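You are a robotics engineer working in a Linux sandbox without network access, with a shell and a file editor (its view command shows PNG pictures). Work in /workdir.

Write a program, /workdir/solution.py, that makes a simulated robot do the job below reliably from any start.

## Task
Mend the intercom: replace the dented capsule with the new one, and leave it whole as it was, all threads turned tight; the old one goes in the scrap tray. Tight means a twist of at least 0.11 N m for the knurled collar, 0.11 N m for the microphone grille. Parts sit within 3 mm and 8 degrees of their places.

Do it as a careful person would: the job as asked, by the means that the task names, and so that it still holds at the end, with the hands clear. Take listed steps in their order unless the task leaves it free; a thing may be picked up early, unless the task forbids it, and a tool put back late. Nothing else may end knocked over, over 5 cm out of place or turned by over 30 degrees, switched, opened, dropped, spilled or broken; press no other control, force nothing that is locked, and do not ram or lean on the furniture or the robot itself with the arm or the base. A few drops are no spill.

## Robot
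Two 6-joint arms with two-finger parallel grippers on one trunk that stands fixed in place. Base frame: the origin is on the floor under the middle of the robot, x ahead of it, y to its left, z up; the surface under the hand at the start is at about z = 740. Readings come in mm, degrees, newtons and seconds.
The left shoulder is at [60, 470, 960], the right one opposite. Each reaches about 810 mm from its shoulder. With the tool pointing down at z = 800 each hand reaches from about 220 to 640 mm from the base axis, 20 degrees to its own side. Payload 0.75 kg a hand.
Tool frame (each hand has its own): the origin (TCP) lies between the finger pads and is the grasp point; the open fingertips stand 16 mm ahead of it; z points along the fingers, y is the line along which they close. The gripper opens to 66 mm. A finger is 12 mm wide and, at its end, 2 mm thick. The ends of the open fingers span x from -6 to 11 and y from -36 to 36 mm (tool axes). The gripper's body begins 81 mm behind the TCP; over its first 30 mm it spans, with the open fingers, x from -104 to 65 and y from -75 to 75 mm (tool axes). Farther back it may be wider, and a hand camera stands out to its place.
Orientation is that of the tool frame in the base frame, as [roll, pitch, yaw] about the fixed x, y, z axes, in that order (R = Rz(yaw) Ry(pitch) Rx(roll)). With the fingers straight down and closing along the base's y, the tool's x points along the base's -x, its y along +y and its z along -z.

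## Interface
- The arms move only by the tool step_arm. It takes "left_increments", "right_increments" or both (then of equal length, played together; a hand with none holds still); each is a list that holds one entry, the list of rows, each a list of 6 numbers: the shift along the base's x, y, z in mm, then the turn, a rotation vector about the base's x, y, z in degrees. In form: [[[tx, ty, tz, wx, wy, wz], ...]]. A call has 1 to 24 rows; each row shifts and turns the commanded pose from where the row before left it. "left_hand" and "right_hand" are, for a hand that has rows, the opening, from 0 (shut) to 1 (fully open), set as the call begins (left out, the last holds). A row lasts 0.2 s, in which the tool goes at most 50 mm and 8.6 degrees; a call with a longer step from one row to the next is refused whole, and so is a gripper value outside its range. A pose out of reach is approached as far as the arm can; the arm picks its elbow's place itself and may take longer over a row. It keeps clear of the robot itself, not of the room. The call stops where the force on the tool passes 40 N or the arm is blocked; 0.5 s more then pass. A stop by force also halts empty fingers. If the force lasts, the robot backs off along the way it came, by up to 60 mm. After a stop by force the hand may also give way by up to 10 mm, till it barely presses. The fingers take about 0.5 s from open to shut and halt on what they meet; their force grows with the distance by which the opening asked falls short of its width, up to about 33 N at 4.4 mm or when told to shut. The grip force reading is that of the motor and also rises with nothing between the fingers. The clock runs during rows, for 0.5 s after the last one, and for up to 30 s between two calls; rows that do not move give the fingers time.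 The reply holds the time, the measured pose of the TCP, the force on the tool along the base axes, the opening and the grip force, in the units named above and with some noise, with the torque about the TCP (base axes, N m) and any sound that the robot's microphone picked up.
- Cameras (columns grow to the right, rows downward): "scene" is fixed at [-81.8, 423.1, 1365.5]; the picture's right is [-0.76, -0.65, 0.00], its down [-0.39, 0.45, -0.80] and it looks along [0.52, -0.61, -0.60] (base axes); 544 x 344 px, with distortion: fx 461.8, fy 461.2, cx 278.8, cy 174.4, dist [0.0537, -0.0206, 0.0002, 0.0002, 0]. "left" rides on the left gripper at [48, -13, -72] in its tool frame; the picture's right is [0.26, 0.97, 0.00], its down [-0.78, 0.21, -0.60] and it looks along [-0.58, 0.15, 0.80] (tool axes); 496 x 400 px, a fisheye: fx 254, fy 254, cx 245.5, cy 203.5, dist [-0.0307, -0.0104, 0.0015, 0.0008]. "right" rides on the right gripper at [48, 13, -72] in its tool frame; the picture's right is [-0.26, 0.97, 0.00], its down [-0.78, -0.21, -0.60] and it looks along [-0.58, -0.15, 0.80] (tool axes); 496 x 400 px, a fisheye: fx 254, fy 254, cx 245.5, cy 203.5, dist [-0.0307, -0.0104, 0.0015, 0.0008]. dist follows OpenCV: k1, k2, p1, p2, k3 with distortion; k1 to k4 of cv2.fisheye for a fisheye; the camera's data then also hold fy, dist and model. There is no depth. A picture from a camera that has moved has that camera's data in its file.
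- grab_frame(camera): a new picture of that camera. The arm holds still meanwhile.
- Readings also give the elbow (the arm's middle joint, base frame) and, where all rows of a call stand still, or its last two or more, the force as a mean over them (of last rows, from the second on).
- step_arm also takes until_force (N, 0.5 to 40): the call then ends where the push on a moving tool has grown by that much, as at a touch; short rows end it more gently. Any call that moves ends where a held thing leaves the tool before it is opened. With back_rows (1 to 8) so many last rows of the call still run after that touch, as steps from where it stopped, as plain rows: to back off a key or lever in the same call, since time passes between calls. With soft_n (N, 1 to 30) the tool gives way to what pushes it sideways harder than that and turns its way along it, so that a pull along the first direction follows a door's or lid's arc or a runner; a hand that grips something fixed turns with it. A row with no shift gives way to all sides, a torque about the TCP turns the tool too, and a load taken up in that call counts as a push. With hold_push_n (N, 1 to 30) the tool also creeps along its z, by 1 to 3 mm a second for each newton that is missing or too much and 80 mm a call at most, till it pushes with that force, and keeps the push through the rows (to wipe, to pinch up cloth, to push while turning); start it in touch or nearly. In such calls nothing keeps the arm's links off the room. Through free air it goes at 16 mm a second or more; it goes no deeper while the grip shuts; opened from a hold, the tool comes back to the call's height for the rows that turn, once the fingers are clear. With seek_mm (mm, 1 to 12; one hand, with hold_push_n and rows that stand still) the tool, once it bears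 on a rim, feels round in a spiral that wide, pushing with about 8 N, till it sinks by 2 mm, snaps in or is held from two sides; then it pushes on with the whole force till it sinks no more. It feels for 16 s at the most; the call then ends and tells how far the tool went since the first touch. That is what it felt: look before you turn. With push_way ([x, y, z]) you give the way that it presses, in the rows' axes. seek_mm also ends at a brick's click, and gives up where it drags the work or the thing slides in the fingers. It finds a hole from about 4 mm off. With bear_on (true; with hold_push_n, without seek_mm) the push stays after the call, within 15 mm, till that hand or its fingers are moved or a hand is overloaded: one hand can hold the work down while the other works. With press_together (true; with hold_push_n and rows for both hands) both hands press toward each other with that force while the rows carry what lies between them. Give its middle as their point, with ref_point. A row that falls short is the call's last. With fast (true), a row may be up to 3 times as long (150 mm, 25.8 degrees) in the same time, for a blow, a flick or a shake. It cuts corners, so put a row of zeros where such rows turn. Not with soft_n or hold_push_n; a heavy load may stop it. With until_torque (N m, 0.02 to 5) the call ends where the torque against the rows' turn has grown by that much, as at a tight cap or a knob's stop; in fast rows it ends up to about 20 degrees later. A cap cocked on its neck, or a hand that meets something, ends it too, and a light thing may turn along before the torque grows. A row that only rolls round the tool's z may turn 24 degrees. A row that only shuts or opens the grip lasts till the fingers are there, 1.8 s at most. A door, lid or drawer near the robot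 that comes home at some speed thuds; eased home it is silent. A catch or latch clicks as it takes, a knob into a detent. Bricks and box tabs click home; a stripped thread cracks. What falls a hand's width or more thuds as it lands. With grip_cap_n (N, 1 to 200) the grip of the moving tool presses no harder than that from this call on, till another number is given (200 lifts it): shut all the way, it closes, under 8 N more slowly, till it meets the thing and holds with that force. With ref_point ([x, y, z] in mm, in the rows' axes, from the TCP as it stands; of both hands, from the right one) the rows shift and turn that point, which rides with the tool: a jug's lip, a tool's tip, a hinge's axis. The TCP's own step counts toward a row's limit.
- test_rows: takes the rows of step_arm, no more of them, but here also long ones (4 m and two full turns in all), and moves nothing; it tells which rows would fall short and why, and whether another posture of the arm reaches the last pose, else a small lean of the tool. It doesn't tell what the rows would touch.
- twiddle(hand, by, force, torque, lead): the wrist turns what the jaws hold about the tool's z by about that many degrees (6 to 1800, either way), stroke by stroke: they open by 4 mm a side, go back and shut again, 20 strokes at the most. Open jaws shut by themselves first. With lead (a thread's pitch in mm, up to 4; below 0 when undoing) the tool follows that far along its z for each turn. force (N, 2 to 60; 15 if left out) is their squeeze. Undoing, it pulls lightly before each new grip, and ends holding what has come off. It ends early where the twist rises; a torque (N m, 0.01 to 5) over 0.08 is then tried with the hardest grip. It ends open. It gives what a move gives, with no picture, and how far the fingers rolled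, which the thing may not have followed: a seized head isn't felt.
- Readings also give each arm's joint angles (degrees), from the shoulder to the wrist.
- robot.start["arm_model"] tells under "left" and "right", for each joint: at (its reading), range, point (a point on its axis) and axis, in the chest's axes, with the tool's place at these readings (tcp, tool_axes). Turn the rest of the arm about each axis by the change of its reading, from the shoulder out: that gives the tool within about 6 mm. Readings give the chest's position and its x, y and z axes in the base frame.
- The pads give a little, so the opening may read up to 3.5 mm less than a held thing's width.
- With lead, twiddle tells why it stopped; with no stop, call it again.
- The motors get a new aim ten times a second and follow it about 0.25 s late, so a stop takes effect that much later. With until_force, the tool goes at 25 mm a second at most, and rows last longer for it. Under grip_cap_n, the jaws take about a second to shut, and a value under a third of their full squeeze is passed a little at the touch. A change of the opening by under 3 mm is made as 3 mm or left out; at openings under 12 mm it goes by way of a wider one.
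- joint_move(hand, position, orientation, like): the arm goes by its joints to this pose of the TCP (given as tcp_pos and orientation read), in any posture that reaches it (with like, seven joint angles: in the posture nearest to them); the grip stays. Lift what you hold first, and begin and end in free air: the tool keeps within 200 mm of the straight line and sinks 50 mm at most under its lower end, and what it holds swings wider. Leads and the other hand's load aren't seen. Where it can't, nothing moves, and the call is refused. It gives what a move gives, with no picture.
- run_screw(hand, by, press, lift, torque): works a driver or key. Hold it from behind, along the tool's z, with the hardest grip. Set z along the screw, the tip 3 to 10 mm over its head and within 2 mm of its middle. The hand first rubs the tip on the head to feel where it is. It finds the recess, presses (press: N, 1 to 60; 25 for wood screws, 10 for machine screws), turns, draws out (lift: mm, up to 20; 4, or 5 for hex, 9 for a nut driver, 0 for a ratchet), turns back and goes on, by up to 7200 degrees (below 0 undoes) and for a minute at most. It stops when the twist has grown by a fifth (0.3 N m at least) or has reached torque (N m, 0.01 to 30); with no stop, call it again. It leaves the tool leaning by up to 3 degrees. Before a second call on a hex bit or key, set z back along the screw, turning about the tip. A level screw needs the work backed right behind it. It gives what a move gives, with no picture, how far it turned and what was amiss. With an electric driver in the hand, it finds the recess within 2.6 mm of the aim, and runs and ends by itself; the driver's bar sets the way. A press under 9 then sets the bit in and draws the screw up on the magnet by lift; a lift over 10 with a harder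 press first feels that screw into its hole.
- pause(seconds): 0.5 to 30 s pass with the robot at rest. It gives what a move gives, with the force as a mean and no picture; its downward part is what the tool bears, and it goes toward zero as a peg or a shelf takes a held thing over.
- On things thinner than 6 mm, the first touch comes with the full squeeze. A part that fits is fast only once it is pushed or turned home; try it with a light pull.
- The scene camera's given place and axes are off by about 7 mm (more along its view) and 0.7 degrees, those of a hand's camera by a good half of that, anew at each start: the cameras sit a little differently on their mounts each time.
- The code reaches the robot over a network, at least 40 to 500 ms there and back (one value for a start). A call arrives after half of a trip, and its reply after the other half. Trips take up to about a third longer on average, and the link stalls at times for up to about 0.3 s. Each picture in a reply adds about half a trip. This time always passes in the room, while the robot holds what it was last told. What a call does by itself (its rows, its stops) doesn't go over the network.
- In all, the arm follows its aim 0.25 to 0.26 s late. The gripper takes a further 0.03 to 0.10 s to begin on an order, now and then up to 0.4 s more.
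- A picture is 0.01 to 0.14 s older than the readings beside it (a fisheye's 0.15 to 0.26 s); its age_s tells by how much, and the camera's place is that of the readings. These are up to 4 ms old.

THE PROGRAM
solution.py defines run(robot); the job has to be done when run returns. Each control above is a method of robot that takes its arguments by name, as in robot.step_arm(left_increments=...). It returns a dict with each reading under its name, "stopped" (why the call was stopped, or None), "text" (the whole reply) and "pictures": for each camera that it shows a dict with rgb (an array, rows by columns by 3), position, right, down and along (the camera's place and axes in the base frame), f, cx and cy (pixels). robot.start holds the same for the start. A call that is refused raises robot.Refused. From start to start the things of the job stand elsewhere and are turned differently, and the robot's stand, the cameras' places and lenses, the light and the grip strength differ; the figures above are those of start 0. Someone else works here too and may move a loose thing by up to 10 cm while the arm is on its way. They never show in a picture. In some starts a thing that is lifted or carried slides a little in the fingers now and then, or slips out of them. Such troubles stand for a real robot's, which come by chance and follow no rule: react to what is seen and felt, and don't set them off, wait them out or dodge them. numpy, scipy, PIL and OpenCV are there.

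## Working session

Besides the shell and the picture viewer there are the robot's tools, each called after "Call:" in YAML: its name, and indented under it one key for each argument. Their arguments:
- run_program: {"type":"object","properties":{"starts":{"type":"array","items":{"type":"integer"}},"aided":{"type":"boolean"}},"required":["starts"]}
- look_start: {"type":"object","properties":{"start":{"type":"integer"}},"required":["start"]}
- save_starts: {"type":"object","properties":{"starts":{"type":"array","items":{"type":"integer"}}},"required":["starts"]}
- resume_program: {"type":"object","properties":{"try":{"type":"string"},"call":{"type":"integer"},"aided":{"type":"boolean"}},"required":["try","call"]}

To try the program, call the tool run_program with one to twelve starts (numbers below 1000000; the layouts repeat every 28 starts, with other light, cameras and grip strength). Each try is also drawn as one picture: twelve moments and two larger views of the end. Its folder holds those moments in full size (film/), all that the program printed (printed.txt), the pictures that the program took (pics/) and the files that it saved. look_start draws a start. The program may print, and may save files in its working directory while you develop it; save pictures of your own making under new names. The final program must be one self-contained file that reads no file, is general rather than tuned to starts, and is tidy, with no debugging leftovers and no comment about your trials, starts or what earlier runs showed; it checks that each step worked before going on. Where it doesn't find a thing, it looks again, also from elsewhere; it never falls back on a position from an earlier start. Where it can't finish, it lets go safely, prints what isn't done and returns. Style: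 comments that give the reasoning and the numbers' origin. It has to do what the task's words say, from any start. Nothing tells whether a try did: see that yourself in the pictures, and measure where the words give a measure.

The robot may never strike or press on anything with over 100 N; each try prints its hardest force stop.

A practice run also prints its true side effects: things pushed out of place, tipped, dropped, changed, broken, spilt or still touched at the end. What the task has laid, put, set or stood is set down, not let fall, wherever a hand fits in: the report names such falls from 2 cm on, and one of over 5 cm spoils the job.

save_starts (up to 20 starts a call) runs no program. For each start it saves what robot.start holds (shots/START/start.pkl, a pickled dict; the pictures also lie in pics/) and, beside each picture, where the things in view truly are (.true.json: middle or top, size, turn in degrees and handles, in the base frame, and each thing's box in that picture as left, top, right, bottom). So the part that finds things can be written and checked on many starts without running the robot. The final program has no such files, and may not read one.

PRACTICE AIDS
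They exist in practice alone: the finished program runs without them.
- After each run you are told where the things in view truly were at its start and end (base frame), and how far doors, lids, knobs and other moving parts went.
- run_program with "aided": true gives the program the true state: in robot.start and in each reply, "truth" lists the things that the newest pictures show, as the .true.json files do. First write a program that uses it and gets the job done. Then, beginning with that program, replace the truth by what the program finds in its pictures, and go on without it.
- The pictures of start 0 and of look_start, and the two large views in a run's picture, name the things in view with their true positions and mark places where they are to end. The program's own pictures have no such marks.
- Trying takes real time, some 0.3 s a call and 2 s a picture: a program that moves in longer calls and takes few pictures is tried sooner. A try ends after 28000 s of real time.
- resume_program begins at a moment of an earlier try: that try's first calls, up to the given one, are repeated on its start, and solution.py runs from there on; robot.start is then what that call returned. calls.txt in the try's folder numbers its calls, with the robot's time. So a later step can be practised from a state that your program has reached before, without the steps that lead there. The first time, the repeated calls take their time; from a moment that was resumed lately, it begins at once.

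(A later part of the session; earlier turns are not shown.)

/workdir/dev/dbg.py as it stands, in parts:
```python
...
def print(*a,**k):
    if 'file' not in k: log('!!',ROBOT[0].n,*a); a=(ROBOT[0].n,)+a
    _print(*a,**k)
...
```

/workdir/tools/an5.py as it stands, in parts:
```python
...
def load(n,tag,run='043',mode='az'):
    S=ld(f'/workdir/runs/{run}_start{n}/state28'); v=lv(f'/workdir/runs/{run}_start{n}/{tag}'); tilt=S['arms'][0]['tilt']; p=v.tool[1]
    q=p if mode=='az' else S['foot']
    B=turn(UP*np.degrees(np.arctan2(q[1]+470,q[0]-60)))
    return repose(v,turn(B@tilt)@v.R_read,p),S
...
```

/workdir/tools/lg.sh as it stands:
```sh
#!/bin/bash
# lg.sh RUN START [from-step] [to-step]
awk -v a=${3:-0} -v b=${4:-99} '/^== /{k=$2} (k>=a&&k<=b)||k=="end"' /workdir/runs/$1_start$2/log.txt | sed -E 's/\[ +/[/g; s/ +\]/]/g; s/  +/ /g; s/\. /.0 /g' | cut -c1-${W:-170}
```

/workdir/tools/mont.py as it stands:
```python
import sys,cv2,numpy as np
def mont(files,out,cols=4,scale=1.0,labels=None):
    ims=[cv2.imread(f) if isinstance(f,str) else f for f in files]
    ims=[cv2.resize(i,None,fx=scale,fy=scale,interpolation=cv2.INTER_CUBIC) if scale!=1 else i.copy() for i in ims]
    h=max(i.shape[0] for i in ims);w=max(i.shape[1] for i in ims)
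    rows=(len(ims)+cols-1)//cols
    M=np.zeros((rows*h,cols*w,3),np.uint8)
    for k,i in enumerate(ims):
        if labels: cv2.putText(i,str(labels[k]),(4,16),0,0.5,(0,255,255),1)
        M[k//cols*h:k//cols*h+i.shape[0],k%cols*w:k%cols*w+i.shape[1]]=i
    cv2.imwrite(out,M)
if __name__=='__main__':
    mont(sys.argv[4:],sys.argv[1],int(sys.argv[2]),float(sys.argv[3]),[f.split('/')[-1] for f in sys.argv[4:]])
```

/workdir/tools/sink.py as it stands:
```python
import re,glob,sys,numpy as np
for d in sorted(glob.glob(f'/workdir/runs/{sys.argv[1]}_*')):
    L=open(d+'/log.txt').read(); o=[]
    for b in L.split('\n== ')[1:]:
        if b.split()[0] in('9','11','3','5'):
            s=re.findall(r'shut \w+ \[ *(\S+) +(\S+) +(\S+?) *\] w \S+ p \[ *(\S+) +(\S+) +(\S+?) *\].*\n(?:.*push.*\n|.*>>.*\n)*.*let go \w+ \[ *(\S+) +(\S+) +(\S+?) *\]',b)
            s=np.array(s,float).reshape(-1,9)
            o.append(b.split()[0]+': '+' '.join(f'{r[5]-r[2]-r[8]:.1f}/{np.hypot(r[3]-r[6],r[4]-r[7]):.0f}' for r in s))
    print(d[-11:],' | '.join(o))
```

Call:
run_program:
  starts: [40,41,42,43,44,45,46,47,48,49,50,51]
  aided: true

```text
start 40: the program ran to its end; ended at 1325 s after 909 calls; force stops 0; side effects: none; picture: runs/069_start40/film.png
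truly, at the start (base frame, mm): intercom microphone middle [340.0, -56.0, 778.0], turned -65.0 degrees; new capsule middle [333.0, -243.0, 752.0], turned -36.0 degrees; microphone grille middle [340.0, -56.0, 831.0], turned -65.0 degrees; scrap tray top [559.0, 3.0, 744.0], turned -162.0 degrees; capsule board middle [269.0, -284.0, 748.0], turned -128.0 degrees; intercom leaflet middle [624.0, -246.0, 873.0], turned -139.0 degrees; scrap tray middle [559.0, 3.0, 751.0], turned -162.0 degrees
truly, at the end (base frame, mm): intercom microphone middle [342.0, -57.0, 778.0], turned -64.0 degrees; new capsule middle [342.0, -57.0, 825.0], turned 8.0 degrees; microphone grille middle [342.0, -57.0, 831.0], turned -5.0 degrees; dented capsule middle [533.0, -6.0, 756.0], turned 124.0 degrees; scrap tray top [559.0, 3.0, 744.0], turned -162.0 degrees; scrap tray middle [559.0, 3.0, 751.0], turned -162.0 degrees; intercom leaflet middle [624.0, -246.0, 873.0], turned -139.0 degrees; t-shirt middle [851.0, 76.0, 751.0], its own corners (two of the hem, then the upper outer ends) [[994.0, -3.0, 749.0], [929.0, -68.0, 750.0], [819.0, -34.0, 750.0], [961.0, 108.0, 750.0]], the middle of its top edge [980.0, -54.0, 742.0], 29% lying open; capsule board middle [269.0, -284.0, 748.0], turned -128.0 degrees
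909 done 909 1323

start 41: the program ran to its end; ended at 2708 s after 1402 calls; force stops 1, the hardest at 46 N; side effects: wj capsule old was dropped, not set down; picture: runs/069_start41/film.png
truly, at the start (base frame, mm): intercom microphone middle [337.0, -92.0, 778.0], turned -102.0 degrees; new capsule middle [520.0, -207.0, 752.0], turned -60.0 degrees; microphone grille middle [337.0, -92.0, 831.0], turned -102.0 degrees; scrap tray top [468.0, 167.0, 744.0], turned -62.0 degrees; capsule board middle [444.0, -246.0, 748.0], turned -89.0 degrees; scrap tray middle [468.0, 167.0, 751.0], turned -62.0 degrees; intercom leaflet middle [677.0, -54.0, 873.0], turned -96.0 degrees
truly, at the end (base frame, mm): intercom microphone middle [337.0, -98.0, 778.0], turned -103.0 degrees; microphone grille middle [337.0, -98.0, 831.0], turned -35.0 degrees; dented capsule middle [226.0, -20.0, 752.0], turned -71.0 degrees; scrap tray top [468.0, 167.0, 744.0], turned -62.0 degrees; scrap tray middle [468.0, 167.0, 751.0], turned -62.0 degrees; capsule board middle [444.0, -246.0, 748.0], turned -89.0 degrees
1045 Trying again, since the arm was stopped on its way.
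1112 Trying again, since there is no room for the hand.
1150 Trying again, since the arm was stopped on its way.
1188 Trying again, since there is no room for the hand.
1231 Trying again, since there is no room for the hand.
1270 Trying again, since there is no room for the hand.
1325 Trying again, since the arm does not get to its place.
1401 FAILED 13 scrap the dented capsule Lost('the dented capsule is not where it was')

start 42: the program ran to its end; ended at 1314 s after 958 calls; force stops 0; side effects: none; picture: runs/069_start42/film.png
truly, at the start (base frame, mm): intercom microphone middle [368.0, -101.0, 778.0], turned -124.0 degrees; new capsule middle [444.0, -293.0, 763.0], turned -173.0 degrees; microphone grille middle [368.0, -101.0, 831.0], turned -124.0 degrees; scrap tray top [417.0, 85.0, 744.0], turned -95.0 degrees; scrap tray middle [417.0, 85.0, 751.0], turned -95.0 degrees; capsule board middle [409.0, -314.0, 748.0], turned -81.0 degrees; intercom leaflet middle [616.0, -67.0, 873.0], turned -99.0 degrees; t-shirt middle [548.0, 355.0, 751.0], its own corners (two of the hem, then the upper outer ends) [[705.0, 400.0, 749.0], [705.0, 308.0, 750.0], [603.0, 255.0, 750.0], [603.0, 456.0, 750.0]], the middle of its top edge [731.0, 355.0, 742.0], 29% lying open
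truly, at the end (base frame, mm): intercom microphone middle [365.0, -106.0, 778.0], turned -118.0 degrees; new capsule middle [365.0, -106.0, 825.0], turned 160.0 degrees; microphone grille middle [365.0, -106.0, 831.0], turned 24.0 degrees; dented capsule middle [406.0, 65.0, 756.0], turned 154.0 degrees; scrap tray top [417.0, 85.0, 744.0], turned -95.0 degrees; scrap tray middle [417.0, 85.0, 751.0], turned -95.0 degrees; intercom leaflet middle [616.0, -67.0, 873.0], turned -99.0 degrees; t-shirt middle [548.0, 355.0, 751.0], its own corners (two of the hem, then the upper outer ends) [[705.0, 400.0, 749.0], [705.0, 308.0, 750.0], [603.0, 255.0, 750.0], [603.0, 456.0, 750.0]], the middle of its top edge [731.0, 355.0, 742.0], 29% lying open; capsule board middle [409.0, -315.0, 748.0], turned -81.0 degrees
125 Trying again, since the arm was stopped on its way.
143 Trying again, since the microphone is nowhere to be seen.
156 Trying again, since the microphone is not where it was.
958 done 958 1313

start 43: the program ran to its end; ended at 1730 s after 1038 calls; force stops 0; side effects: none; picture: runs/069_start43/film.png
truly, at the start (base frame, mm): intercom microphone middle [345.0, -91.0, 778.0], turned -41.0 degrees; new capsule middle [384.0, -234.0, 752.0], turned -111.0 degrees; microphone grille middle [345.0, -91.0, 831.0], turned -41.0 degrees; scrap tray top [448.0, 155.0, 744.0], turned -119.0 degrees; scrap tray middle [448.0, 155.0, 751.0], turned -119.0 degrees; capsule board middle [458.0, -250.0, 748.0], turned -83.0 degrees; intercom leaflet middle [662.0, -98.0, 873.0], turned -95.0 degrees
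truly, at the end (base frame, mm): intercom microphone middle [346.0, -98.0, 778.0], turned -33.0 degrees; microphone grille middle [346.0, -98.0, 831.0], turned 28.0 degrees; dented capsule middle [449.0, 159.0, 759.0], turned 94.0 degrees; scrap tray top [448.0, 155.0, 744.0], turned -119.0 degrees; scrap tray middle [448.0, 155.0, 751.0], turned -119.0 degrees; t-shirt middle [598.0, 405.0, 751.0], its own corners (two of the hem, then the upper outer ends) [[755.0, 450.0, 749.0], [755.0, 358.0, 750.0], [653.0, 305.0, 750.0], [653.0, 506.0, 750.0]], the middle of its top edge [781.0, 405.0, 742.0], 29% lying open; intercom leaflet middle [662.0, -98.0, 873.0], turned -95.0 degrees; capsule board middle [458.0, -250.0, 748.0], turned -83.0 degrees
623 Trying again, since the pop filter is not where it was.
1038 done 1038 1728

start 44: the program ran to its end; ended at 1369 s after 942 calls; force stops 0; side effects: none; picture: runs/069_start44/film.png
truly, at the start (base frame, mm): intercom microphone middle [319.0, -102.0, 778.0], turned -77.0 degrees; new capsule middle [493.0, -324.0, 763.0], turned 73.0 degrees; microphone grille middle [319.0, -102.0, 831.0], turned -77.0 degrees; scrap tray top [459.0, 61.0, 744.0], turned -94.0 degrees; scrap tray middle [459.0, 61.0, 751.0], turned -94.0 degrees; capsule board middle [455.0, -299.0, 748.0], turned -77.0 degrees; intercom leaflet middle [677.0, -128.0, 873.0], turned -100.0 degrees
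truly, at the end (base frame, mm): intercom microphone middle [319.0, -104.0, 778.0], turned -78.0 degrees; new capsule middle [319.0, -104.0, 825.0], turned 47.0 degrees; microphone grille middle [319.0, -104.0, 831.0], turned 5.0 degrees; dented capsule middle [449.0, 51.0, 756.0], turned 168.0 degrees; scrap tray top [459.0, 62.0, 744.0], turned -94.0 degrees; scrap tray middle [459.0, 62.0, 751.0], turned -94.0 degrees; intercom leaflet middle [677.0, -128.0, 873.0], turned -100.0 degrees; capsule board middle [455.0, -299.0, 748.0], turned -77.0 degrees; t-shirt middle [598.0, 355.0, 751.0], its own corners (two of the hem, then the upper outer ends) [[755.0, 401.0, 749.0], [755.0, 309.0, 750.0], [653.0, 255.0, 750.0], [653.0, 456.0, 750.0]], the middle of its top edge [781.0, 355.0, 742.0], 29% lying open
373 Trying again, since the arm was stopped on its way.
942 done 942 1367

start 45: the program ran to its end; ended at 1363 s after 933 calls; force stops 0; side effects: none; picture: runs/069_start45/film.png
truly, at the start (base frame, mm): intercom microphone middle [433.0, -110.0, 778.0], turned -147.0 degrees; new capsule middle [504.0, -258.0, 755.0], turned -46.0 degrees; microphone grille middle [433.0, -110.0, 831.0], turned -147.0 degrees; scrap tray top [437.0, 67.0, 744.0], turned -99.0 degrees; scrap tray middle [437.0, 67.0, 751.0], turned -99.0 degrees; capsule board middle [464.0, -304.0, 748.0], turned -104.0 degrees; intercom leaflet middle [672.0, -69.0, 873.0], turned -100.0 degrees; t-shirt middle [598.0, 355.0, 751.0], its own corners (two of the hem, then the upper outer ends) [[755.0, 400.0, 749.0], [755.0, 308.0, 750.0], [653.0, 255.0, 750.0], [653.0, 456.0, 750.0]], the middle of its top edge [781.0, 355.0, 742.0], 29% lying open
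truly, at the end (base frame, mm): intercom microphone middle [422.0, -114.0, 778.0], turned -141.0 degrees; new capsule middle [422.0, -114.0, 825.0], turned -151.0 degrees; microphone grille middle [422.0, -114.0, 831.0], turned -163.0 degrees; dented capsule middle [421.0, 54.0, 756.0], turned 122.0 degrees; scrap tray top [437.0, 67.0, 744.0], turned -99.0 degrees; scrap tray middle [437.0, 67.0, 751.0], turned -99.0 degrees; intercom leaflet middle [672.0, -69.0, 873.0], turned -100.0 degrees; capsule board middle [464.0, -305.0, 748.0], turned -104.0 degrees; t-shirt middle [598.0, 355.0, 751.0], its own corners (two of the hem, then the upper outer ends) [[755.0, 400.0, 749.0], [755.0, 308.0, 750.0], [653.0, 255.0, 750.0], [653.0, 456.0, 750.0]], the middle of its top edge [781.0, 355.0, 742.0], 29% lying open
278 Trying again, since the dented capsule does not come out.
933 done 933 1361

start 46: the program ran to its end; ended at 1098 s after 851 calls; force stops 0; side effects: none; picture: runs/069_start46/film.png
truly, at the start (base frame, mm): intercom microphone middle [352.0, -200.0, 778.0], turned -55.0 degrees; new capsule middle [415.0, -330.0, 763.0], turned -69.0 degrees; microphone grille middle [352.0, -200.0, 831.0], turned -55.0 degrees; scrap tray top [434.0, 82.0, 744.0], turned -94.0 degrees; scrap tray middle [434.0, 82.0, 751.0], turned -94.0 degrees; capsule board middle [447.0, -351.0, 748.0], turned -89.0 degrees; intercom leaflet middle [667.0, -185.0, 873.0], turned -89.0 degrees
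truly, at the end (base frame, mm): intercom microphone middle [351.0, -201.0, 778.0], turned -56.0 degrees; new capsule middle [351.0, -201.0, 825.0], turned -50.0 degrees; microphone grille middle [351.0, -201.0, 831.0], turned 3.0 degrees; dented capsule middle [423.0, 62.0, 756.0], turned -26.0 degrees; scrap tray top [434.0, 83.0, 744.0], turned -94.0 degrees; scrap tray middle [434.0, 83.0, 751.0], turned -94.0 degrees; t-shirt middle [598.0, 305.0, 751.0], its own corners (two of the hem, then the upper outer ends) [[755.0, 351.0, 749.0], [755.0, 259.0, 750.0], [653.0, 205.0, 750.0], [653.0, 406.0, 750.0]], the middle of its top edge [781.0, 305.0, 742.0], 29% lying open; intercom leaflet middle [667.0, -185.0, 873.0], turned -89.0 degrees; capsule board middle [448.0, -351.0, 748.0], turned -89.0 degrees
851 done 851 1097

start 47: the program ran to its end; ended at 1282 s after 933 calls; force stops 0; side effects: none; picture: runs/069_start47/film.png
truly, at the start (base frame, mm): intercom microphone middle [325.0, -155.0, 778.0], turned -40.0 degrees; new capsule middle [483.0, -286.0, 752.0], turned 176.0 degrees; microphone grille middle [325.0, -155.0, 831.0], turned -40.0 degrees; scrap tray top [443.0, 75.0, 744.0], turned -72.0 degrees; scrap tray middle [443.0, 75.0, 751.0], turned -72.0 degrees; capsule board middle [435.0, -345.0, 748.0], turned -123.0 degrees; intercom leaflet middle [661.0, -201.0, 873.0], turned -99.0 degrees; t-shirt middle [598.0, 305.0, 751.0], its own corners (two of the hem, then the upper outer ends) [[755.0, 350.0, 749.0], [755.0, 258.0, 750.0], [653.0, 205.0, 750.0], [653.0, 406.0, 750.0]], the middle of its top edge [781.0, 305.0, 742.0], 29% lying open
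truly, at the end (base frame, mm): intercom microphone middle [322.0, -156.0, 778.0], turned -37.0 degrees; new capsule middle [322.0, -156.0, 825.0], turned 128.0 degrees; microphone grille middle [322.0, -156.0, 831.0], turned 6.0 degrees; dented capsule middle [431.0, 58.0, 756.0], turned -37.0 degrees; scrap tray top [443.0, 76.0, 744.0], turned -72.0 degrees; scrap tray middle [443.0, 76.0, 751.0], turned -72.0 degrees; t-shirt middle [598.0, 305.0, 751.0], its own corners (two of the hem, then the upper outer ends) [[755.0, 350.0, 749.0], [755.0, 258.0, 750.0], [653.0, 205.0, 750.0], [653.0, 406.0, 750.0]], the middle of its top edge [781.0, 305.0, 742.0], 29% lying open; intercom leaflet middle [661.0, -201.0, 873.0], turned -99.0 degrees; capsule board middle [435.0, -345.0, 748.0], turned -123.0 degrees
933 done 933 1280

start 48: the program ran to its end; ended at 1262 s after 926 calls; force stops 0; side effects: none; picture: runs/069_start48/film.png
truly, at the start (base frame, mm): intercom microphone middle [347.0, -182.0, 778.0], turned -85.0 degrees; new capsule middle [351.0, -396.0, 752.0], turned 94.0 degrees; microphone grille middle [347.0, -182.0, 831.0], turned -85.0 degrees; scrap tray top [415.0, 56.0, 744.0], turned -76.0 degrees; capsule board middle [425.0, -363.0, 748.0], turned -86.0 degrees; scrap tray middle [415.0, 56.0, 751.0], turned -76.0 degrees; intercom leaflet middle [608.0, -214.0, 873.0], turned -91.0 degrees
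truly, at the end (base frame, mm): intercom microphone middle [346.0, -190.0, 778.0], turned -81.0 degrees; new capsule middle [346.0, -190.0, 825.0], turned -92.0 degrees; microphone grille middle [346.0, -190.0, 831.0], turned -2.0 degrees; dented capsule middle [420.0, 63.0, 759.0], turned -83.0 degrees; scrap tray top [415.0, 56.0, 744.0], turned -76.0 degrees; scrap tray middle [415.0, 56.0, 751.0], turned -76.0 degrees; t-shirt middle [548.0, 305.0, 751.0], its own corners (two of the hem, then the upper outer ends) [[705.0, 351.0, 749.0], [705.0, 259.0, 750.0], [603.0, 205.0, 750.0], [603.0, 406.0, 750.0]], the middle of its top edge [731.0, 305.0, 742.0], 29% lying open; intercom leaflet middle [608.0, -214.0, 873.0], turned -91.0 degrees; capsule board middle [425.0, -363.0, 748.0], turned -86.0 degrees
926 done 926 1260

start 49: the program ran to its end; ended at 1156 s after 818 calls; force stops 0; side effects: none; picture: runs/069_start49/film.png
truly, at the start (base frame, mm): intercom microphone middle [389.0, -153.0, 778.0], turned -117.0 degrees; new capsule middle [440.0, -327.0, 763.0], turned 83.0 degrees; microphone grille middle [389.0, -153.0, 831.0], turned -117.0 degrees; scrap tray top [373.0, 129.0, 744.0], turned -92.0 degrees; scrap tray middle [373.0, 129.0, 751.0], turned -92.0 degrees; capsule board middle [416.0, -302.0, 748.0], turned -96.0 degrees; intercom leaflet middle [628.0, -75.0, 873.0], turned -87.0 degrees
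truly, at the end (base frame, mm): intercom microphone middle [389.0, -156.0, 778.0], turned -118.0 degrees; new capsule middle [389.0, -156.0, 825.0], turned 107.0 degrees; microphone grille middle [389.0, -156.0, 831.0], turned -36.0 degrees; dented capsule middle [366.0, 108.0, 756.0], turned -44.0 degrees; scrap tray top [373.0, 129.0, 744.0], turned -92.0 degrees; scrap tray middle [373.0, 129.0, 751.0], turned -92.0 degrees; intercom leaflet middle [628.0, -75.0, 873.0], turned -87.0 degrees; t-shirt middle [548.0, 355.0, 751.0], its own corners (two of the hem, then the upper outer ends) [[705.0, 400.0, 749.0], [705.0, 308.0, 750.0], [603.0, 255.0, 750.0], [603.0, 456.0, 750.0]], the middle of its top edge [731.0, 355.0, 742.0], 29% lying open; capsule board middle [416.0, -302.0, 748.0], turned -96.0 degrees
818 done 818 1154

start 50: the program ran to its end; ended at 1514 s after 945 calls; force stops 0; side effects: none; picture: runs/069_start50/film.png
truly, at the start (base frame, mm): intercom microphone middle [282.0, -38.0, 778.0], turned -122.0 degrees; new capsule middle [357.0, -207.0, 755.0], turned 177.0 degrees; microphone grille middle [282.0, -38.0, 831.0], turned -122.0 degrees; scrap tray top [401.0, 181.0, 744.0], turned -111.0 degrees; scrap tray middle [401.0, 181.0, 751.0], turned -111.0 degrees; capsule board middle [430.0, -262.0, 748.0], turned -90.0 degrees; intercom leaflet middle [622.0, -18.0, 873.0], turned -84.0 degrees
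truly, at the end (base frame, mm): intercom microphone middle [282.0, -40.0, 778.0], turned -123.0 degrees; microphone grille middle [282.0, -40.0, 831.0], turned -47.0 degrees; dented capsule middle [398.0, 180.0, 759.0], turned -84.0 degrees; scrap tray top [401.0, 181.0, 744.0], turned -111.0 degrees; scrap tray middle [401.0, 181.0, 751.0], turned -111.0 degrees; t-shirt middle [548.0, 405.0, 751.0], its own corners (two of the hem, then the upper outer ends) [[705.0, 450.0, 749.0], [705.0, 358.0, 750.0], [603.0, 305.0, 750.0], [603.0, 506.0, 750.0]], the middle of its top edge [731.0, 405.0, 742.0], 29% lying open; intercom leaflet middle [622.0, -18.0, 873.0], turned -84.0 degrees; capsule board middle [430.0, -262.0, 748.0], turned -90.0 degrees
945 done 945 1513

start 51: the program ran to its end; ended at 1977 s after 1221 calls; force stops 1, the hardest at 47 N; side effects: none; picture: runs/069_start51/film.png
truly, at the start (base frame, mm): intercom microphone middle [460.0, -42.0, 778.0], turned -112.0 degrees; new capsule middle [435.0, -236.0, 763.0], turned -37.0 degrees; microphone grille middle [460.0, -42.0, 831.0], turned -112.0 degrees; scrap tray top [472.0, 158.0, 744.0], turned -107.0 degrees; capsule board middle [419.0, -265.0, 748.0], turned -78.0 degrees; scrap tray middle [472.0, 158.0, 751.0], turned -107.0 degrees; intercom leaflet middle [663.0, -25.0, 873.0], turned -92.0 degrees
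truly, at the end (base frame, mm): intercom microphone middle [456.0, -48.0, 778.0], turned -113.0 degrees; microphone grille middle [456.0, -48.0, 831.0], turned -46.0 degrees; dented capsule middle [468.0, 158.0, 759.0], turned 62.0 degrees; scrap tray top [472.0, 158.0, 744.0], turned -107.0 degrees; scrap tray middle [472.0, 158.0, 751.0], turned -107.0 degrees; intercom leaflet middle [663.0, -25.0, 873.0], turned -92.0 degrees; t-shirt middle [598.0, 405.0, 751.0], its own corners (two of the hem, then the upper outer ends) [[755.0, 450.0, 749.0], [755.0, 358.0, 750.0], [653.0, 305.0, 750.0], [653.0, 506.0, 750.0]], the middle of its top edge [781.0, 405.0, 742.0], 29% lying open; capsule board middle [418.0, -266.0, 748.0], turned -78.0 degrees
48 Trying again, since the arm does not get to its place.
470 Trying again, since the arm does not get to its place.
708 Trying again, since the arm does not get to its place.
720 Trying again, since the arm does not get to its place.
763 Trying again, since the grille is not where it was.
795 Trying again, since the arm was stopped on its way.
859 Trying again, since the arm does not get to its place.
1221 done 1221 1976
```

```bash
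cd /workdir; python3 tools/sm.py 069; python3 tools/sink.py 069
```

```text
40 tray 28,1 z756; lift 9 4 11 10; short 4 ~-0|0|3 14 ~8 1|-0|2 -0; sit n0/.79 s1/.59 k1/.82 k0/.82 p0/.86 g0/.83 g0/.85; tw 54:58* 55:65*; snap 22
      >> 611 step_arm stopped in row 1 (right hand): the held thing left the tool; the commanded pose is now the measured one
41 lift 15 6 12 12; short 0|1|2 1|-1|1 0; sit n1/.76 s0/.75 k4/.87 k2/.81 p1/.84 g0/.86 g0/.85; tw 59:29* 58:58*; snap 14
      >> 688 step_arm stopped in row 1 (right hand): the held thing left the tool; the commanded pose is now the measured one
      >> 1044 step_arm heard: thud | stopped in row 7 (left hand): the held thing left the tool; the commanded pose is now the measured 
      !! 1045 Trying again, since the arm was stopped on its way.
      !! 1112 Trying again, since there is no room for the hand.
      >> 1149 step_arm stopped in row 7 (left hand): the force on the tool passed its limit at 46 N (the readings are from after the sto
      !! 1150 Trying again, since the arm was stopped on its way.
      !! 1188 Trying again, since there is no room for the hand.
      !! 1231 Trying again, since there is no room for the hand.
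      !! 1270 Trying again, since there is no room for the hand.
      !! 1325 Trying again, since the arm does not get to its place.
      !! 1401 FAILED 13 scrap the dented capsule Lost('the dented capsule is not where it was')
42 tray 21,-9 z756; lift 14 13 14 10 13; short 0|2|1 14 ~12 12 ~8 6 ~-3|0|2 3 ~-1; sit p-2/.81 n1/.65 s0/.7 k-0/.85 k1/.77 p1/.88 g0/.81 g0/.85; tw 51:40* 56:46*; snap 14
      >> 124 step_arm stopped in row 6 (right hand): the held thing left the tool; the commanded pose is now the measured one
      !! 125 Trying again, since the arm was stopped on its way.
      !! 143 Trying again, since the microphone is nowhere to be seen.
      !! 156 Trying again, since the microphone is not where it was.
      >> 644 step_arm stopped in row 1 (right hand): the held thing left the tool; the commanded pose is now the measured one
43 tray -4,-1 z759; lift 13 15 13 14; short -0|22 ~16 0|1 14 ~11 10 ~3 -0|-1|2 3 ~-1; sit n0/.78 s1/.79 k1/.9 k2/.84 p-1/.33 p0/.91 g0/.87 g0/.9; tw 58:49* 53:43*; snap 22
      >> 615 step_arm stopped in row 1 (right hand): the held thing left the tool; the commanded pose is now the measured one
      !! 623 Trying again, since the pop filter is not where it was.
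44 tray 12,-9 z756; lift 12 11 11 11; short 6 ~3 0|0|1 12 ~7 -0|-1|2 -0; sit n0/.81 s1/.78 k-1/.16 k4/.81 k2/.9 p0/.83 g0/.84 g0/.82; tw 59:44* 53:41*; snap 30
      >> 372 step_arm stopped in row 5 (right hand): the held thing left the tool; the commanded pose is now the measured one
      !! 373 Trying again, since the arm was stopped on its way.
      >> 691 step_arm stopped in row 1 (right hand): the held thing left the tool; the commanded pose is now the measured one
45 tray 15,-14 z756; lift 11 8 9 -8 11; short 5 ~-1|-0|2 -1|-0|2 -1; sit k-3/.16 n-0/.72 s0/.78 k4/.87 k1/.89 p-0/.97 g0/.88 g0/.89; tw 55:58* 53:26*; snap 26
      !! 278 Trying again, since the dented capsule does not come out.
      >> 663 step_arm stopped in row 1 (right hand): the held thing left the tool; the commanded pose is now the measured one
46 tray 22,-10 z756; lift 11 10 12 11; short -1|-0|1 -0|0|1 1; sit n0/.74 s0/.76 k1/.92 k1/.81 p0/.89 g0/.9 g0/.88; tw 54:30* 54:49*; snap 18
      >> 558 step_arm stopped in row 1 (right hand): the held thing left the tool; the commanded pose is now the measured one
47 tray 13,-17 z756; lift 11 10 10 9; short -1|22 ~18 1|3 13 ~8 -0|-0|2 0; sit n1/.83 s2/.8 k0/.93 k1/.87 p-0/.87 g0/.89 g0/.87; tw 55:27* 53:38*; snap 14
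      >> 123 step_arm stopped in row 1 (right hand): the held thing left the tool; the commanded pose is now the measured one
      >> 657 step_arm stopped in row 1 (right hand): the held thing left the tool; the commanded pose is now the measured one
48 tray -6,7 z759; lift 13 10 11 12; short -0|0|1 12 ~8 -0|-0|0 -0; sit n1/.8 s0/.78 k0/.8 k1/.82 p0/.89 g0/.89 g0/.89; tw 54:40* 51:35*; snap 22
      >> 707 step_arm stopped in row 2 (right hand): the held thing left the tool; the commanded pose is now the measured one
49 tray 21,-6 z756; lift 13 12 12 12; short 0|0|1 1|1|1 -0; sit n0/.73 s-0/.83 k3/.83 k2/.82 p1/.95 g0/.86 g0/.86; tw 56:36* 53:62*; snap 26
      >> 545 step_arm stopped in row 1 (right hand): the held thing left the tool; the commanded pose is now the measured one
50 tray 2,-2 z759; lift 11 10 10 8; short 5 ~2 -1|22 ~15 0|-0 0|0|2 -0; sit n-0/.81 s0/.69 k3/.78 k2/.81 p1/.94 g0/.87 g0/.89; tw 52:29* 55:63*; snap 14
      >> 570 step_arm stopped in row 1 (right hand): the held thing left the tool; the commanded pose is now the measured one
51 tray 1,-4 z759; lift 8 11 12 10; short -0|-0|2 12 ~2 0|0|23 ~12 10 ~-2 1; sit n0/.75 s4/.77 k1/.82 k-0/.78 p1/.89 g7/.23 g5/.18 g0/.85 g0/.86; tw 55:29* 56:40*; snap 26
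      !! 48 Trying again, since the arm does not get to its place.
      !! 470 Trying again, since the arm does not get to its place.
      >> 691 step_arm stopped in row 1 (right hand): the held thing left the tool; the commanded pose is now the measured one
      !! 708 Trying again, since the arm does not get to its place.
      !! 720 Trying again, since the arm does not get to its place.
      !! 763 Trying again, since the grille is not where it was.
      >> 794 step_arm stopped in row 8 (right hand): the force on the tool passed its limit at 47 N (the readings are from after the sto
      !! 795 Trying again, since the arm was stopped on its way.
      !! 859 Trying again, since the arm does not get to its place.
069_start40 3: 1.9/2 -0.6/1 | 5: 1.5/0 -0.8/0 | 9: 2.4/1 2.2/1 1.5/1 | 11: 2.4/1 3.1/0 1.9/1
069_start41 3: 0.7/1 -0.9/1 | 5: 0.7/0 -0.5/0 | 9: 3.7/0 3.0/0 2.7/1 | 11: 3.0/0 1.3/0 1.0/1
069_start42 3: -0.4/0 -1.0/0 | 5: -0.4/0 -0.6/0 | 9: 2.6/0 3.5/1 4.5/3 1.7/1 | 11: 6.6/3 1.8/0 1.4/1
069_start43 3: 0.6/1 -0.2/0 | 5: 0.4/1 -0.6/0 | 9: 3.1/1 2.3/1 1.5/1 | 11: 2.8/1 2.5/1 3.5/0
069_start44 3: -1.1/0 -0.8/0 | 5: -0.5/0 -0.7/1 | 9: 1.7/1 1.6/1 1.8/1 | 11: 1.4/1 1.4/1 0.5/0
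069_start45 3: -0.7/1 -1.0/1 | 5: -0.9/1 -0.9/3 | 9: 2.9/1 2.5/1 1.3/1 | 11: 4.2/2 2.4/1 0.9/1
069_start46 3: -0.7/0 -0.9/1 | 5: 0.2/0 -0.6/1 | 9: 1.9/1 1.7/1 0.4/0 | 11: 2.3/0 2.0/0 4.4/2
069_start47 3: 1.3/1 -0.5/3 | 5: 1.5/1 -0.8/1 | 9: 2.8/1 2.8/1 3.1/1 | 11: 2.4/1 3.3/1 1.0/1
069_start48 3: -0.6/2 -0.7/1 | 5: 1.0/1 -0.8/1 | 9: 1.8/1 1.9/1 0.8/1 | 11: 2.3/1 1.5/1 0.5/0
069_start49 3: -0.7/1 -0.8/1 | 5: -0.9/0 -0.9/1 | 9: 1.7/1 2.8/1 1.1/1 | 11: 2.2/0 3.3/1 0.9/1
069_start50 3: -0.5/0 -0.5/1 | 5: -0.2/1 -0.6/0 | 9: 2.2/0 1.9/1 1.5/1 | 11: 1.7/1 3.1/1 2.0/1
069_start51 3: -1.1/2 -0.9/1 | 5: -0.7/0 -0.9/1 | 9: 3.4/1 2.6/1 0.9/1 | 11: 2.1/1 4.5/0 3.2/1
```

```bash
cd /workdir && W=200 tools/lg.sh 069 41 13 13 | head -120
```

```text
== 13 scrap the dented capsule call 927 t 1486 [interco 337 -98 778 y-103 t0]
 choose of 84 cost 5+70 [257.3 -185.7 772.] yaw -230 lean -15 side 0
 932 see dented [256.1 -178.9 736.8] d [-1.5 6.0 -2.1] tilt [4.4 0.9] 0.72 0.83
 934 see dented [256.1 -179.2 737.4] d [0.2 -0.9 0.5] tilt [5.9 1.7] 0.62 0.76
 936 see dented [256.3 -179.7 738.] d [0.3 -0.7 0.5] tilt [6.3 2.] 0.67 0.79
 942 feel False 778.8->769.7 of 770.2 -0.8/3 -0.2/3 -0.5/4 0.2/2 0.3/2 -0.5/2 lat [-0.4 -0.7]
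 944 shut dented [3.8 -0.0 31.8] w 18.3 p [256.6 -184.6 768.6] q [22.3 37.9 -104.4]
 946 held dented [6.4 -0.0 29.3] 16.6 w 18.3 <[-0.6 -0.1 -1.3] 9 0.48 0.66> <[2.6 -0.1 -2.5] 17 0.63 0.77> [dented 257 -179 788 y-101 t0]
 choose of 1400 cost 30+0 [303.8 127.1 769.6] yaw 68 lean -20 side 0
 951 held dented [6.2 -0.0 29.9] 16.6 w 18.3 <[-0.2 -0.2 0.5] 17 0.52 0.67> <[-2.0 -0.4 2.4] 15 0.61 0.72> [dented 302 131 786 y-162 t6]
 956 feel True 782.8->783.2 of 756.0 1.5/1 3.4/2 lat [1.4 2.7]
 959 let go dented [306.2 134.5 753.1] [3.8 -1.8]
 980 see mic [327.5 -118.3 750.4] d [-9.5 -6.7 10.7] tilt [-4.5 1.6] 0.86 0.84
 984 see mic [334.9 -102.4 744.8] d [1.1 0.3 0.9] tilt [0.5 -0.5] 0.94 0.88
 990 see mic [333.6 -105.1 745.2] d [0.0 -0.6 0.1] tilt [-0.4 -0.1] 0.86 0.84
 arm left [2.9 3.5 -0.] [0.16, 0.96, 0.35, 0.18, 0.27, 0.13] [333.4 -104.0 744.6]
 996 inspect dented [305.8 133.5 755.] -> [300.1 129.5 756.] tilt 1 gap 1 0.85 [dented 303 137 755 y-162 t0]
 1001 tray 0.9 [5.0 0.0 0.]
 choose of 84 cost 0+0 [302.2 126.3 773.4] yaw -55 lean 0 side 0
 1007 see dented [296.9 129.4 741.4] d [-3.0 -0.2 0.5] tilt [0.0 0.] 0.71 0.80
 1015 see dented [298.9 128.6 741.5] d [2.0 -0.8 0.1] tilt [0.1 -0.] 0.56 0.70
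 1022 see dented [299.6 131.7 742.3] d [0.7 3.1 0.8] tilt [0.1 0.1] 0.63 0.75
 1029 see dented [299.6 128.1 741.4] d [-0.0 -3.6 -0.9] tilt [0.3 0.] 0.58 0.71
 1038 see dented [298.3 131.5 743.] d [-1.3 3.3 1.6] tilt [0.2 0.] 0.58 0.73
 1040 shut dented [-6.7 0.0 31.6] w 17.2 p [301.6 124.5 775.3] q [4.7 40.3 132.4]
 1042 held dented [-8.6 0.0 32.4] -0.5 w 17.2 <[-1.9 0.4 0.8] -1 0.62 0.76> <[-1.9 0.4 0.9] -0 0.64 0.77> [dented 307 137 786 y-159 t0]
 choose of 315 cost 0+0 [458.2 170.1 775.8] yaw -37 lean 0 side 0
 >> 1044 step_arm heard: thud | stopped in row 7 (left hand): the held thing left the tool; the commanded pose is now the measured one
!! 1045 Trying again, since the arm was stopped on its way.
 1059 see mic [331.8 -103.1 744.4] d [2.1 -1.8 -0.5] tilt [0.4 0.5] 0.87 0.84
 1072 inspect dented [303.2 135.5 754.4] -> none [dented 207 34 752 y120 t98]
 1091 inspect dented [209.2 21.1 743.8] -> [201.7 26.6 751.2] tilt 100 gap -0 0.94 [dented 207 34 752 y120 t98]
 1091 located dented capsule [201.7 26.6 751.2] [74.2 -66.9] 0.94 [dented 207 34 752 y120 t98]
 1096 tray 0.9 [0.0 -5.0 0.]
!! 1112 Trying again, since there is no room for the hand.
 1121 see mic [333.3 -103.3 744.5] d [2.5 -1.2 0.] tilt [0.3 0.1] 0.90 0.85
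 1127 inspect dented [201.7 26.6 751.2] -> [198.8 23.1 750.3] tilt 98 gap -1 0.93 [dented 207 34 752 y120 t98]
 1133 tray 0.9 [0.0 0.0 0.]
 choose of 54 cost 136+1 [201.0 25.6 756.] yaw 49 lean 36 side 0
 1139 see dented [223.1 39.0 756.7] d [14.7 4.6 3.4] tilt [76.1 -65.5] 0.81 0.88
 1147 see dented [221.1 40.4 758.2] d [-1.9 1.4 1.4] tilt [76.8 -65.2] 0.71 0.78
 >> 1149 step_arm stopped in row 7 (left hand): the force on the tool passed its limit at 46 N (the readings are from after the stop); the commanded pose is now the measured one
 1150 settle failed [216.1 34.2 770.6] [206.7 46.1 773.1] F [0.9 -1.3 -2.1] [2.0 -2.2 -2.5] q [54.3 36.5 106.9 61.1 47.0 -44.8]
!! 1150 Trying again, since the arm was stopped on its way.
 1161 see mic [333.9 -104.3 744.8] d [0.4 -1.4 0.9] tilt [0.0 -0.1] 0.83 0.80
 1167 inspect dented [198.8 23.1 750.3] -> [197.4 26.5 751.9] tilt 99 gap 1 0.86 [dented 203 37 752 y66 t98]
 1171 tray 0.9 [-5.0 5.0 0.]
!! 1188 Trying again, since there is no room for the hand.
 1201 see mic [331.6 -103.2 744.5] d [1.8 -2.0 -0.] tilt [0.4 0.5] 0.91 0.87
 1209 inspect dented [197.4 26.5 751.9] -> [197.4 26.9 753.3] tilt 98 gap 2 0.87 [dented 203 37 752 y66 t98]
 1214 tray 0.89 [5.0 0.0 0.]
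!! 1231 Trying again, since there is no room for the hand.
 1244 see mic [333.3 -103.1 744.3] d [2.1 -2.1 0.1] tilt [0.4 0.1] 0.90 0.84
 1250 inspect dented [197.4 26.9 753.3] -> [195.3 25.8 749.8] tilt 98 gap -1 0.91 [dented 203 37 752 y66 t98]
 1255 tray 0.9 [0.0 0.0 0.]
!! 1270 Trying again, since there is no room for the hand.
 1281 see mic [332.0 -102.5 744.6] d [1.5 -0.2 0.1] tilt [0.5 0.3] 0.94 0.78
 1287 inspect dented [195.3 25.8 749.8] -> [196.8 29.7 753.] tilt 99 gap 2 0.94 [dented 203 37 752 y66 t98]
 1294 tray 0.9 [-5.0 0.0 0.]
 choose of 54 cost 184+9 [199.8 31.6 758.5] yaw 51 lean 35 side 10
 1307 see dented [218.6 42.6 755.] d [12.6 1.0 1.] tilt [74.9 -58.3] 0.79 0.87
 1315 see dented [215.6 40.2 758.5] d [-3.1 -1.7 0.2] tilt [80.8 -66.5] 0.74 0.86
 1324 see dented [216.3 41.8 758.7] d [1.3 1.1 0.5] tilt [82.7 -62.5] 0.67 0.76
 1325 settle failed [214.0 33.7 769.8] [203.0 39.6 772.3] F [-0.2 -0.3 -0.3] [-8.2 16.6 14.7] q [54.7 39.6 100.9 55.4 53.5 -22.]
!! 1325 Trying again, since the arm does not get to its place.
 1337 see mic [333.6 -103.1 744.4] d [1.4 -2.1 -0.3] tilt [0.4 0.] 0.94 0.88
 1343 inspect dented [196.8 29.7 753.] -> [208.8 12.9 750.9] tilt 99 gap -0 0.92 [dented 216 23 752 y127 t98]
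 1348 tray 0.89 [5.0 0.0 0.]
 choose of 54 cost 184+26 [212.2 14.0 756.4] yaw 36 lean 35 side 10
 1363 see dented [228.0 23.4 758.6] d [7.8 0.8 5.1] tilt [63.1 -76.8] 0.74 0.85
 1370 see dented [230.0 22.0 757.1] d [1.8 -1.1 -1.3] tilt [61.4 -77.6] 0.76 0.86
 1389 see dented [229.3 23.3 758.9] d [-0.7 1.6 0.9] tilt [62.3 -80.3] 0.75 0.82
 1401 see dented [228.7 24.7 761.2] d [-0.4 1.0 2.9] tilt [62.9 -77.6] 0.21 0.22
 "solution.py", line 1836, in scrap
 self.pick(OLD)
 ~~~~~~~~~^^^^^
 File "solution.py", line 1327, in pick
 body = self.close_in(body, grip, x, R, partial(self.see, tilt=tilt), (50, 22, 10) if felt else (50, 12, 0))
 File "solution.py", line 1227, in close_in
 body = see(self.arm.look(), body, 22 if back > 30 else 4)
 File "solution.py", line 1981, in see
 if r.match<MATCH-0.08*(radius<7) and r.support<0.9: raise Lost(body.stack[0][0])
 ^^^^^^^^^^^^^^^^^^^^^^^^^^^^
<run_path>.Lost: the dented capsule is not where it was
 []
!! 1401 FAILED 13 scrap the dented capsule Lost('the dented capsule is not where it was')
```

```bash
cd /workdir && cat tools/cr2.py tools/lib.py | head -70; cat > /tmp/v.py <<'EOF'
import pickle,sys,numpy as np
np.set_printoptions(precision=2,suppress=True,linewidth=200)
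d=sys.argv[1]
for n in sys.argv[2:]:
    v=pickle.load(open(f'/workdir/runs/{d}/{n}.view','rb'))
    print(n,v['tool'][1],v['q'],v['width'])
EOF
python3 /tmp/v.py 069_start41 996 1007 1015 1022 1029 1038 1042
```

```text
"""cr2.py half scale cols RUN:START:name:n1,n2 ...   crops centred on the true place of a thing"""
from lib import *
half,s,cols=int(sys.argv[1]),float(sys.argv[2]),int(sys.argv[3]); ims=[]; labs=[]
for a in sys.argv[4:]:
    run,st,name,ns=a.split(':')
    for n in ns.split(','):
        v=lv(f'/workdir/runs/{run}_start{st}/{n}'); v.hidden[:]=False
        T=[t for t in v.truth or [] if name in t['name'] and 'centre' in t]
        c=v.project(np.array(T[0]['centre'],float)) if T else v.project(v.tool[1]+v.tool[0][:,2]*25)
        ims.append(overlay(v,[],s,half,centre=np.clip(c,0,450),gamma=.7)); labs.append(f"{n} t{T[0]['tilt'] if T else '?'}")
mont(ims,'/workdir/pics/m1.png',cols,labels=labs)
import sys,pickle,glob,json,os; sys.path.insert(0,'/workdir/tools')
from mont import mont
import numpy as np
def source(upto='p99'):
    s=''.join(open(f).read() for f in sorted(glob.glob('/workdir/dev/p[0-9][0-9]_*.py')) if os.path.basename(f)<upto+'z')
    if '@@FINGERS@@' in s: s=s.replace('@@FINGERS@@',str(np.round(pickle.load(open('/workdir/tools/fing.pkl','rb'))[0],2).tolist()))
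    return s
exec(compile(source(),'solution','exec'))
np.set_printoptions(precision=2,suppress=True,linewidth=160)
def rpy(o): return Rotation.from_euler('xyz',o,degrees=True).as_matrix()
def ld(f): return pickle.load(open(f if f.endswith('.pkl') else f+'.pkl','rb'))
def mount_of(start,h):
    m=Mount(h); d=ld(f'/workdir/shots/{start}/start'); m.q=m.calibrate([(d['pictures'][h],66.)]); return m
def view_of(f,m,h='right'):
    d=ld(f); return m.view(d['pictures'][h],d[h+'_gripper_width'],rpy(d[h+'_orientation']),np.array(d[h+'_tcp_pos'])),d
def overlay(view,bodies,s=3,half=70,centre=None,gamma=.7,others=(),dots=True):
    bodies=bodies if isinstance(bodies,(list,tuple)) else [bodies]
    im=(255*(view.rgb[:,:,::-1]/255.)**gamma).astype('uint8'); im[view.hidden]=im[view.hidden]*.6+np.array([60,0,0])
    U=[b.outline(view,[o for o in list(bodies)+list(others) if o is not b],4)[1] for b in bodies]
    A=np.concatenate(U) if U else np.zeros((0,2))
    c=np.round(centre if centre is not None else (A.min(0)+A.max(0))/2 if len(A) else (248,200)).astype(int)
    im=cv2.copyMakeBorder(im,300,300,300,300,0)[c[1]-half+300:c[1]+half+300,c[0]-half+300:c[0]+half+300]
    im=cv2.resize(im,None,fx=s,fy=s,interpolation=cv2.INTER_CUBIC)
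    if dots:
      for u,col in zip(U,[(0,255,0),(255,0,255),(255,255,0)]*3):
        for p in u: cv2.circle(im,tuple(np.round(((p-c+half+.5)*s-.5)*8).astype(int)),5,col,-1,cv2.LINE_AA,3)
    return im
def lv(f):
    d=pickle.load(open(f if f.endswith('.view') else f+'.view','rb')); v=View.__new__(View); v.__dict__.update(d)
    v.rgb=v.rgb.astype(np.float32); v.smooth=cv2.GaussianBlur(v.rgb,(0,0),0.6); v.maps={}
    if 'grey' not in d:
        n=int(f.split('_start')[1].split('/')[0])
        if n not in GREY: GREY[n]=mount_of(n,'right').grey
        v.grey=GREY[n]
    log=np.log(v.smooth+6); v.tint=(np.dstack([log[...,0]-log[...,1],log[...,2]-log[...,1],log.mean(2)])-v.grey).astype(np.float32)
    return v
GREY={}
class FakeRobot:
    def __init__(s,n): s.start=ld(f'/workdir/shots/{n}/start')
def truth(n):
    out={}
    for f in glob.glob(f'/workdir/shots/{n}/pics/*.true.json'):
        for t in json.load(open(f))['things']:
            if 'centre' in t: out[t['name']]=t
    return out
def crops(run,start,tags,half=80,s=2,cols=6,dz=25):
    ims=[]
    for t in tags:
        v=lv(f'/workdir/runs/{run}_start{start}/{t}'); v.hidden[:]=False
        ims.append(overlay(v,[],s,half,centre=v.project(v.tool[1]+v.tool[0][:,2]*dz),gamma=.6))
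    mont(ims,'/workdir/pics/m1.png',cols,labels=list(tags))
def state(f,n=None):
    G=globals(); n=int(f.split('_start')[1].split('/')[0]) if n is None else n; rb=FakeRobot(n)
    class U(pickle.Unpickler):
        def persistent_load(s,k): return rb if k=='robot' else G[k]
    job,k,c,keep=U(open(f,'rb')).load(); rb.start.update(keep); return job
def tmap(job,pts=(),name='/workdir/pics/m1.png'):
    T=job.table; im=np.zeros(GRID.shape[:2]+(3,),np.uint8)
    for v in job.views:
996 [324.86 179.82 850.45] [ 45.89  16.75 110.18   4.05  50.54 -71.32] 65.9
1007 [300.64 126.16 820.45] [ 53.51  24.   105.21   3.9   48.   -93.41] 42.9
1015 [298.92 125.9  786.84] [ 53.74  27.97 106.58   4.28  42.1  -37.82] 42.9
1022 [300.64 124.93 773.14] [ 53.58  30.   106.29   4.78  40.58  87.07] 42.9
1029 [301.23 127.63 773.84] [ 53.17  29.52 107.16   5.15  39.83 -33.39] 42.9
1038 [301.75 123.79 774.31] [ 53.59  29.82 106.45   4.45  39.84 132.85] 42.9
1042 [302.   123.76 804.97] [ 53.57  25.82 105.8    4.22  44.58 132.64] 17.2
```

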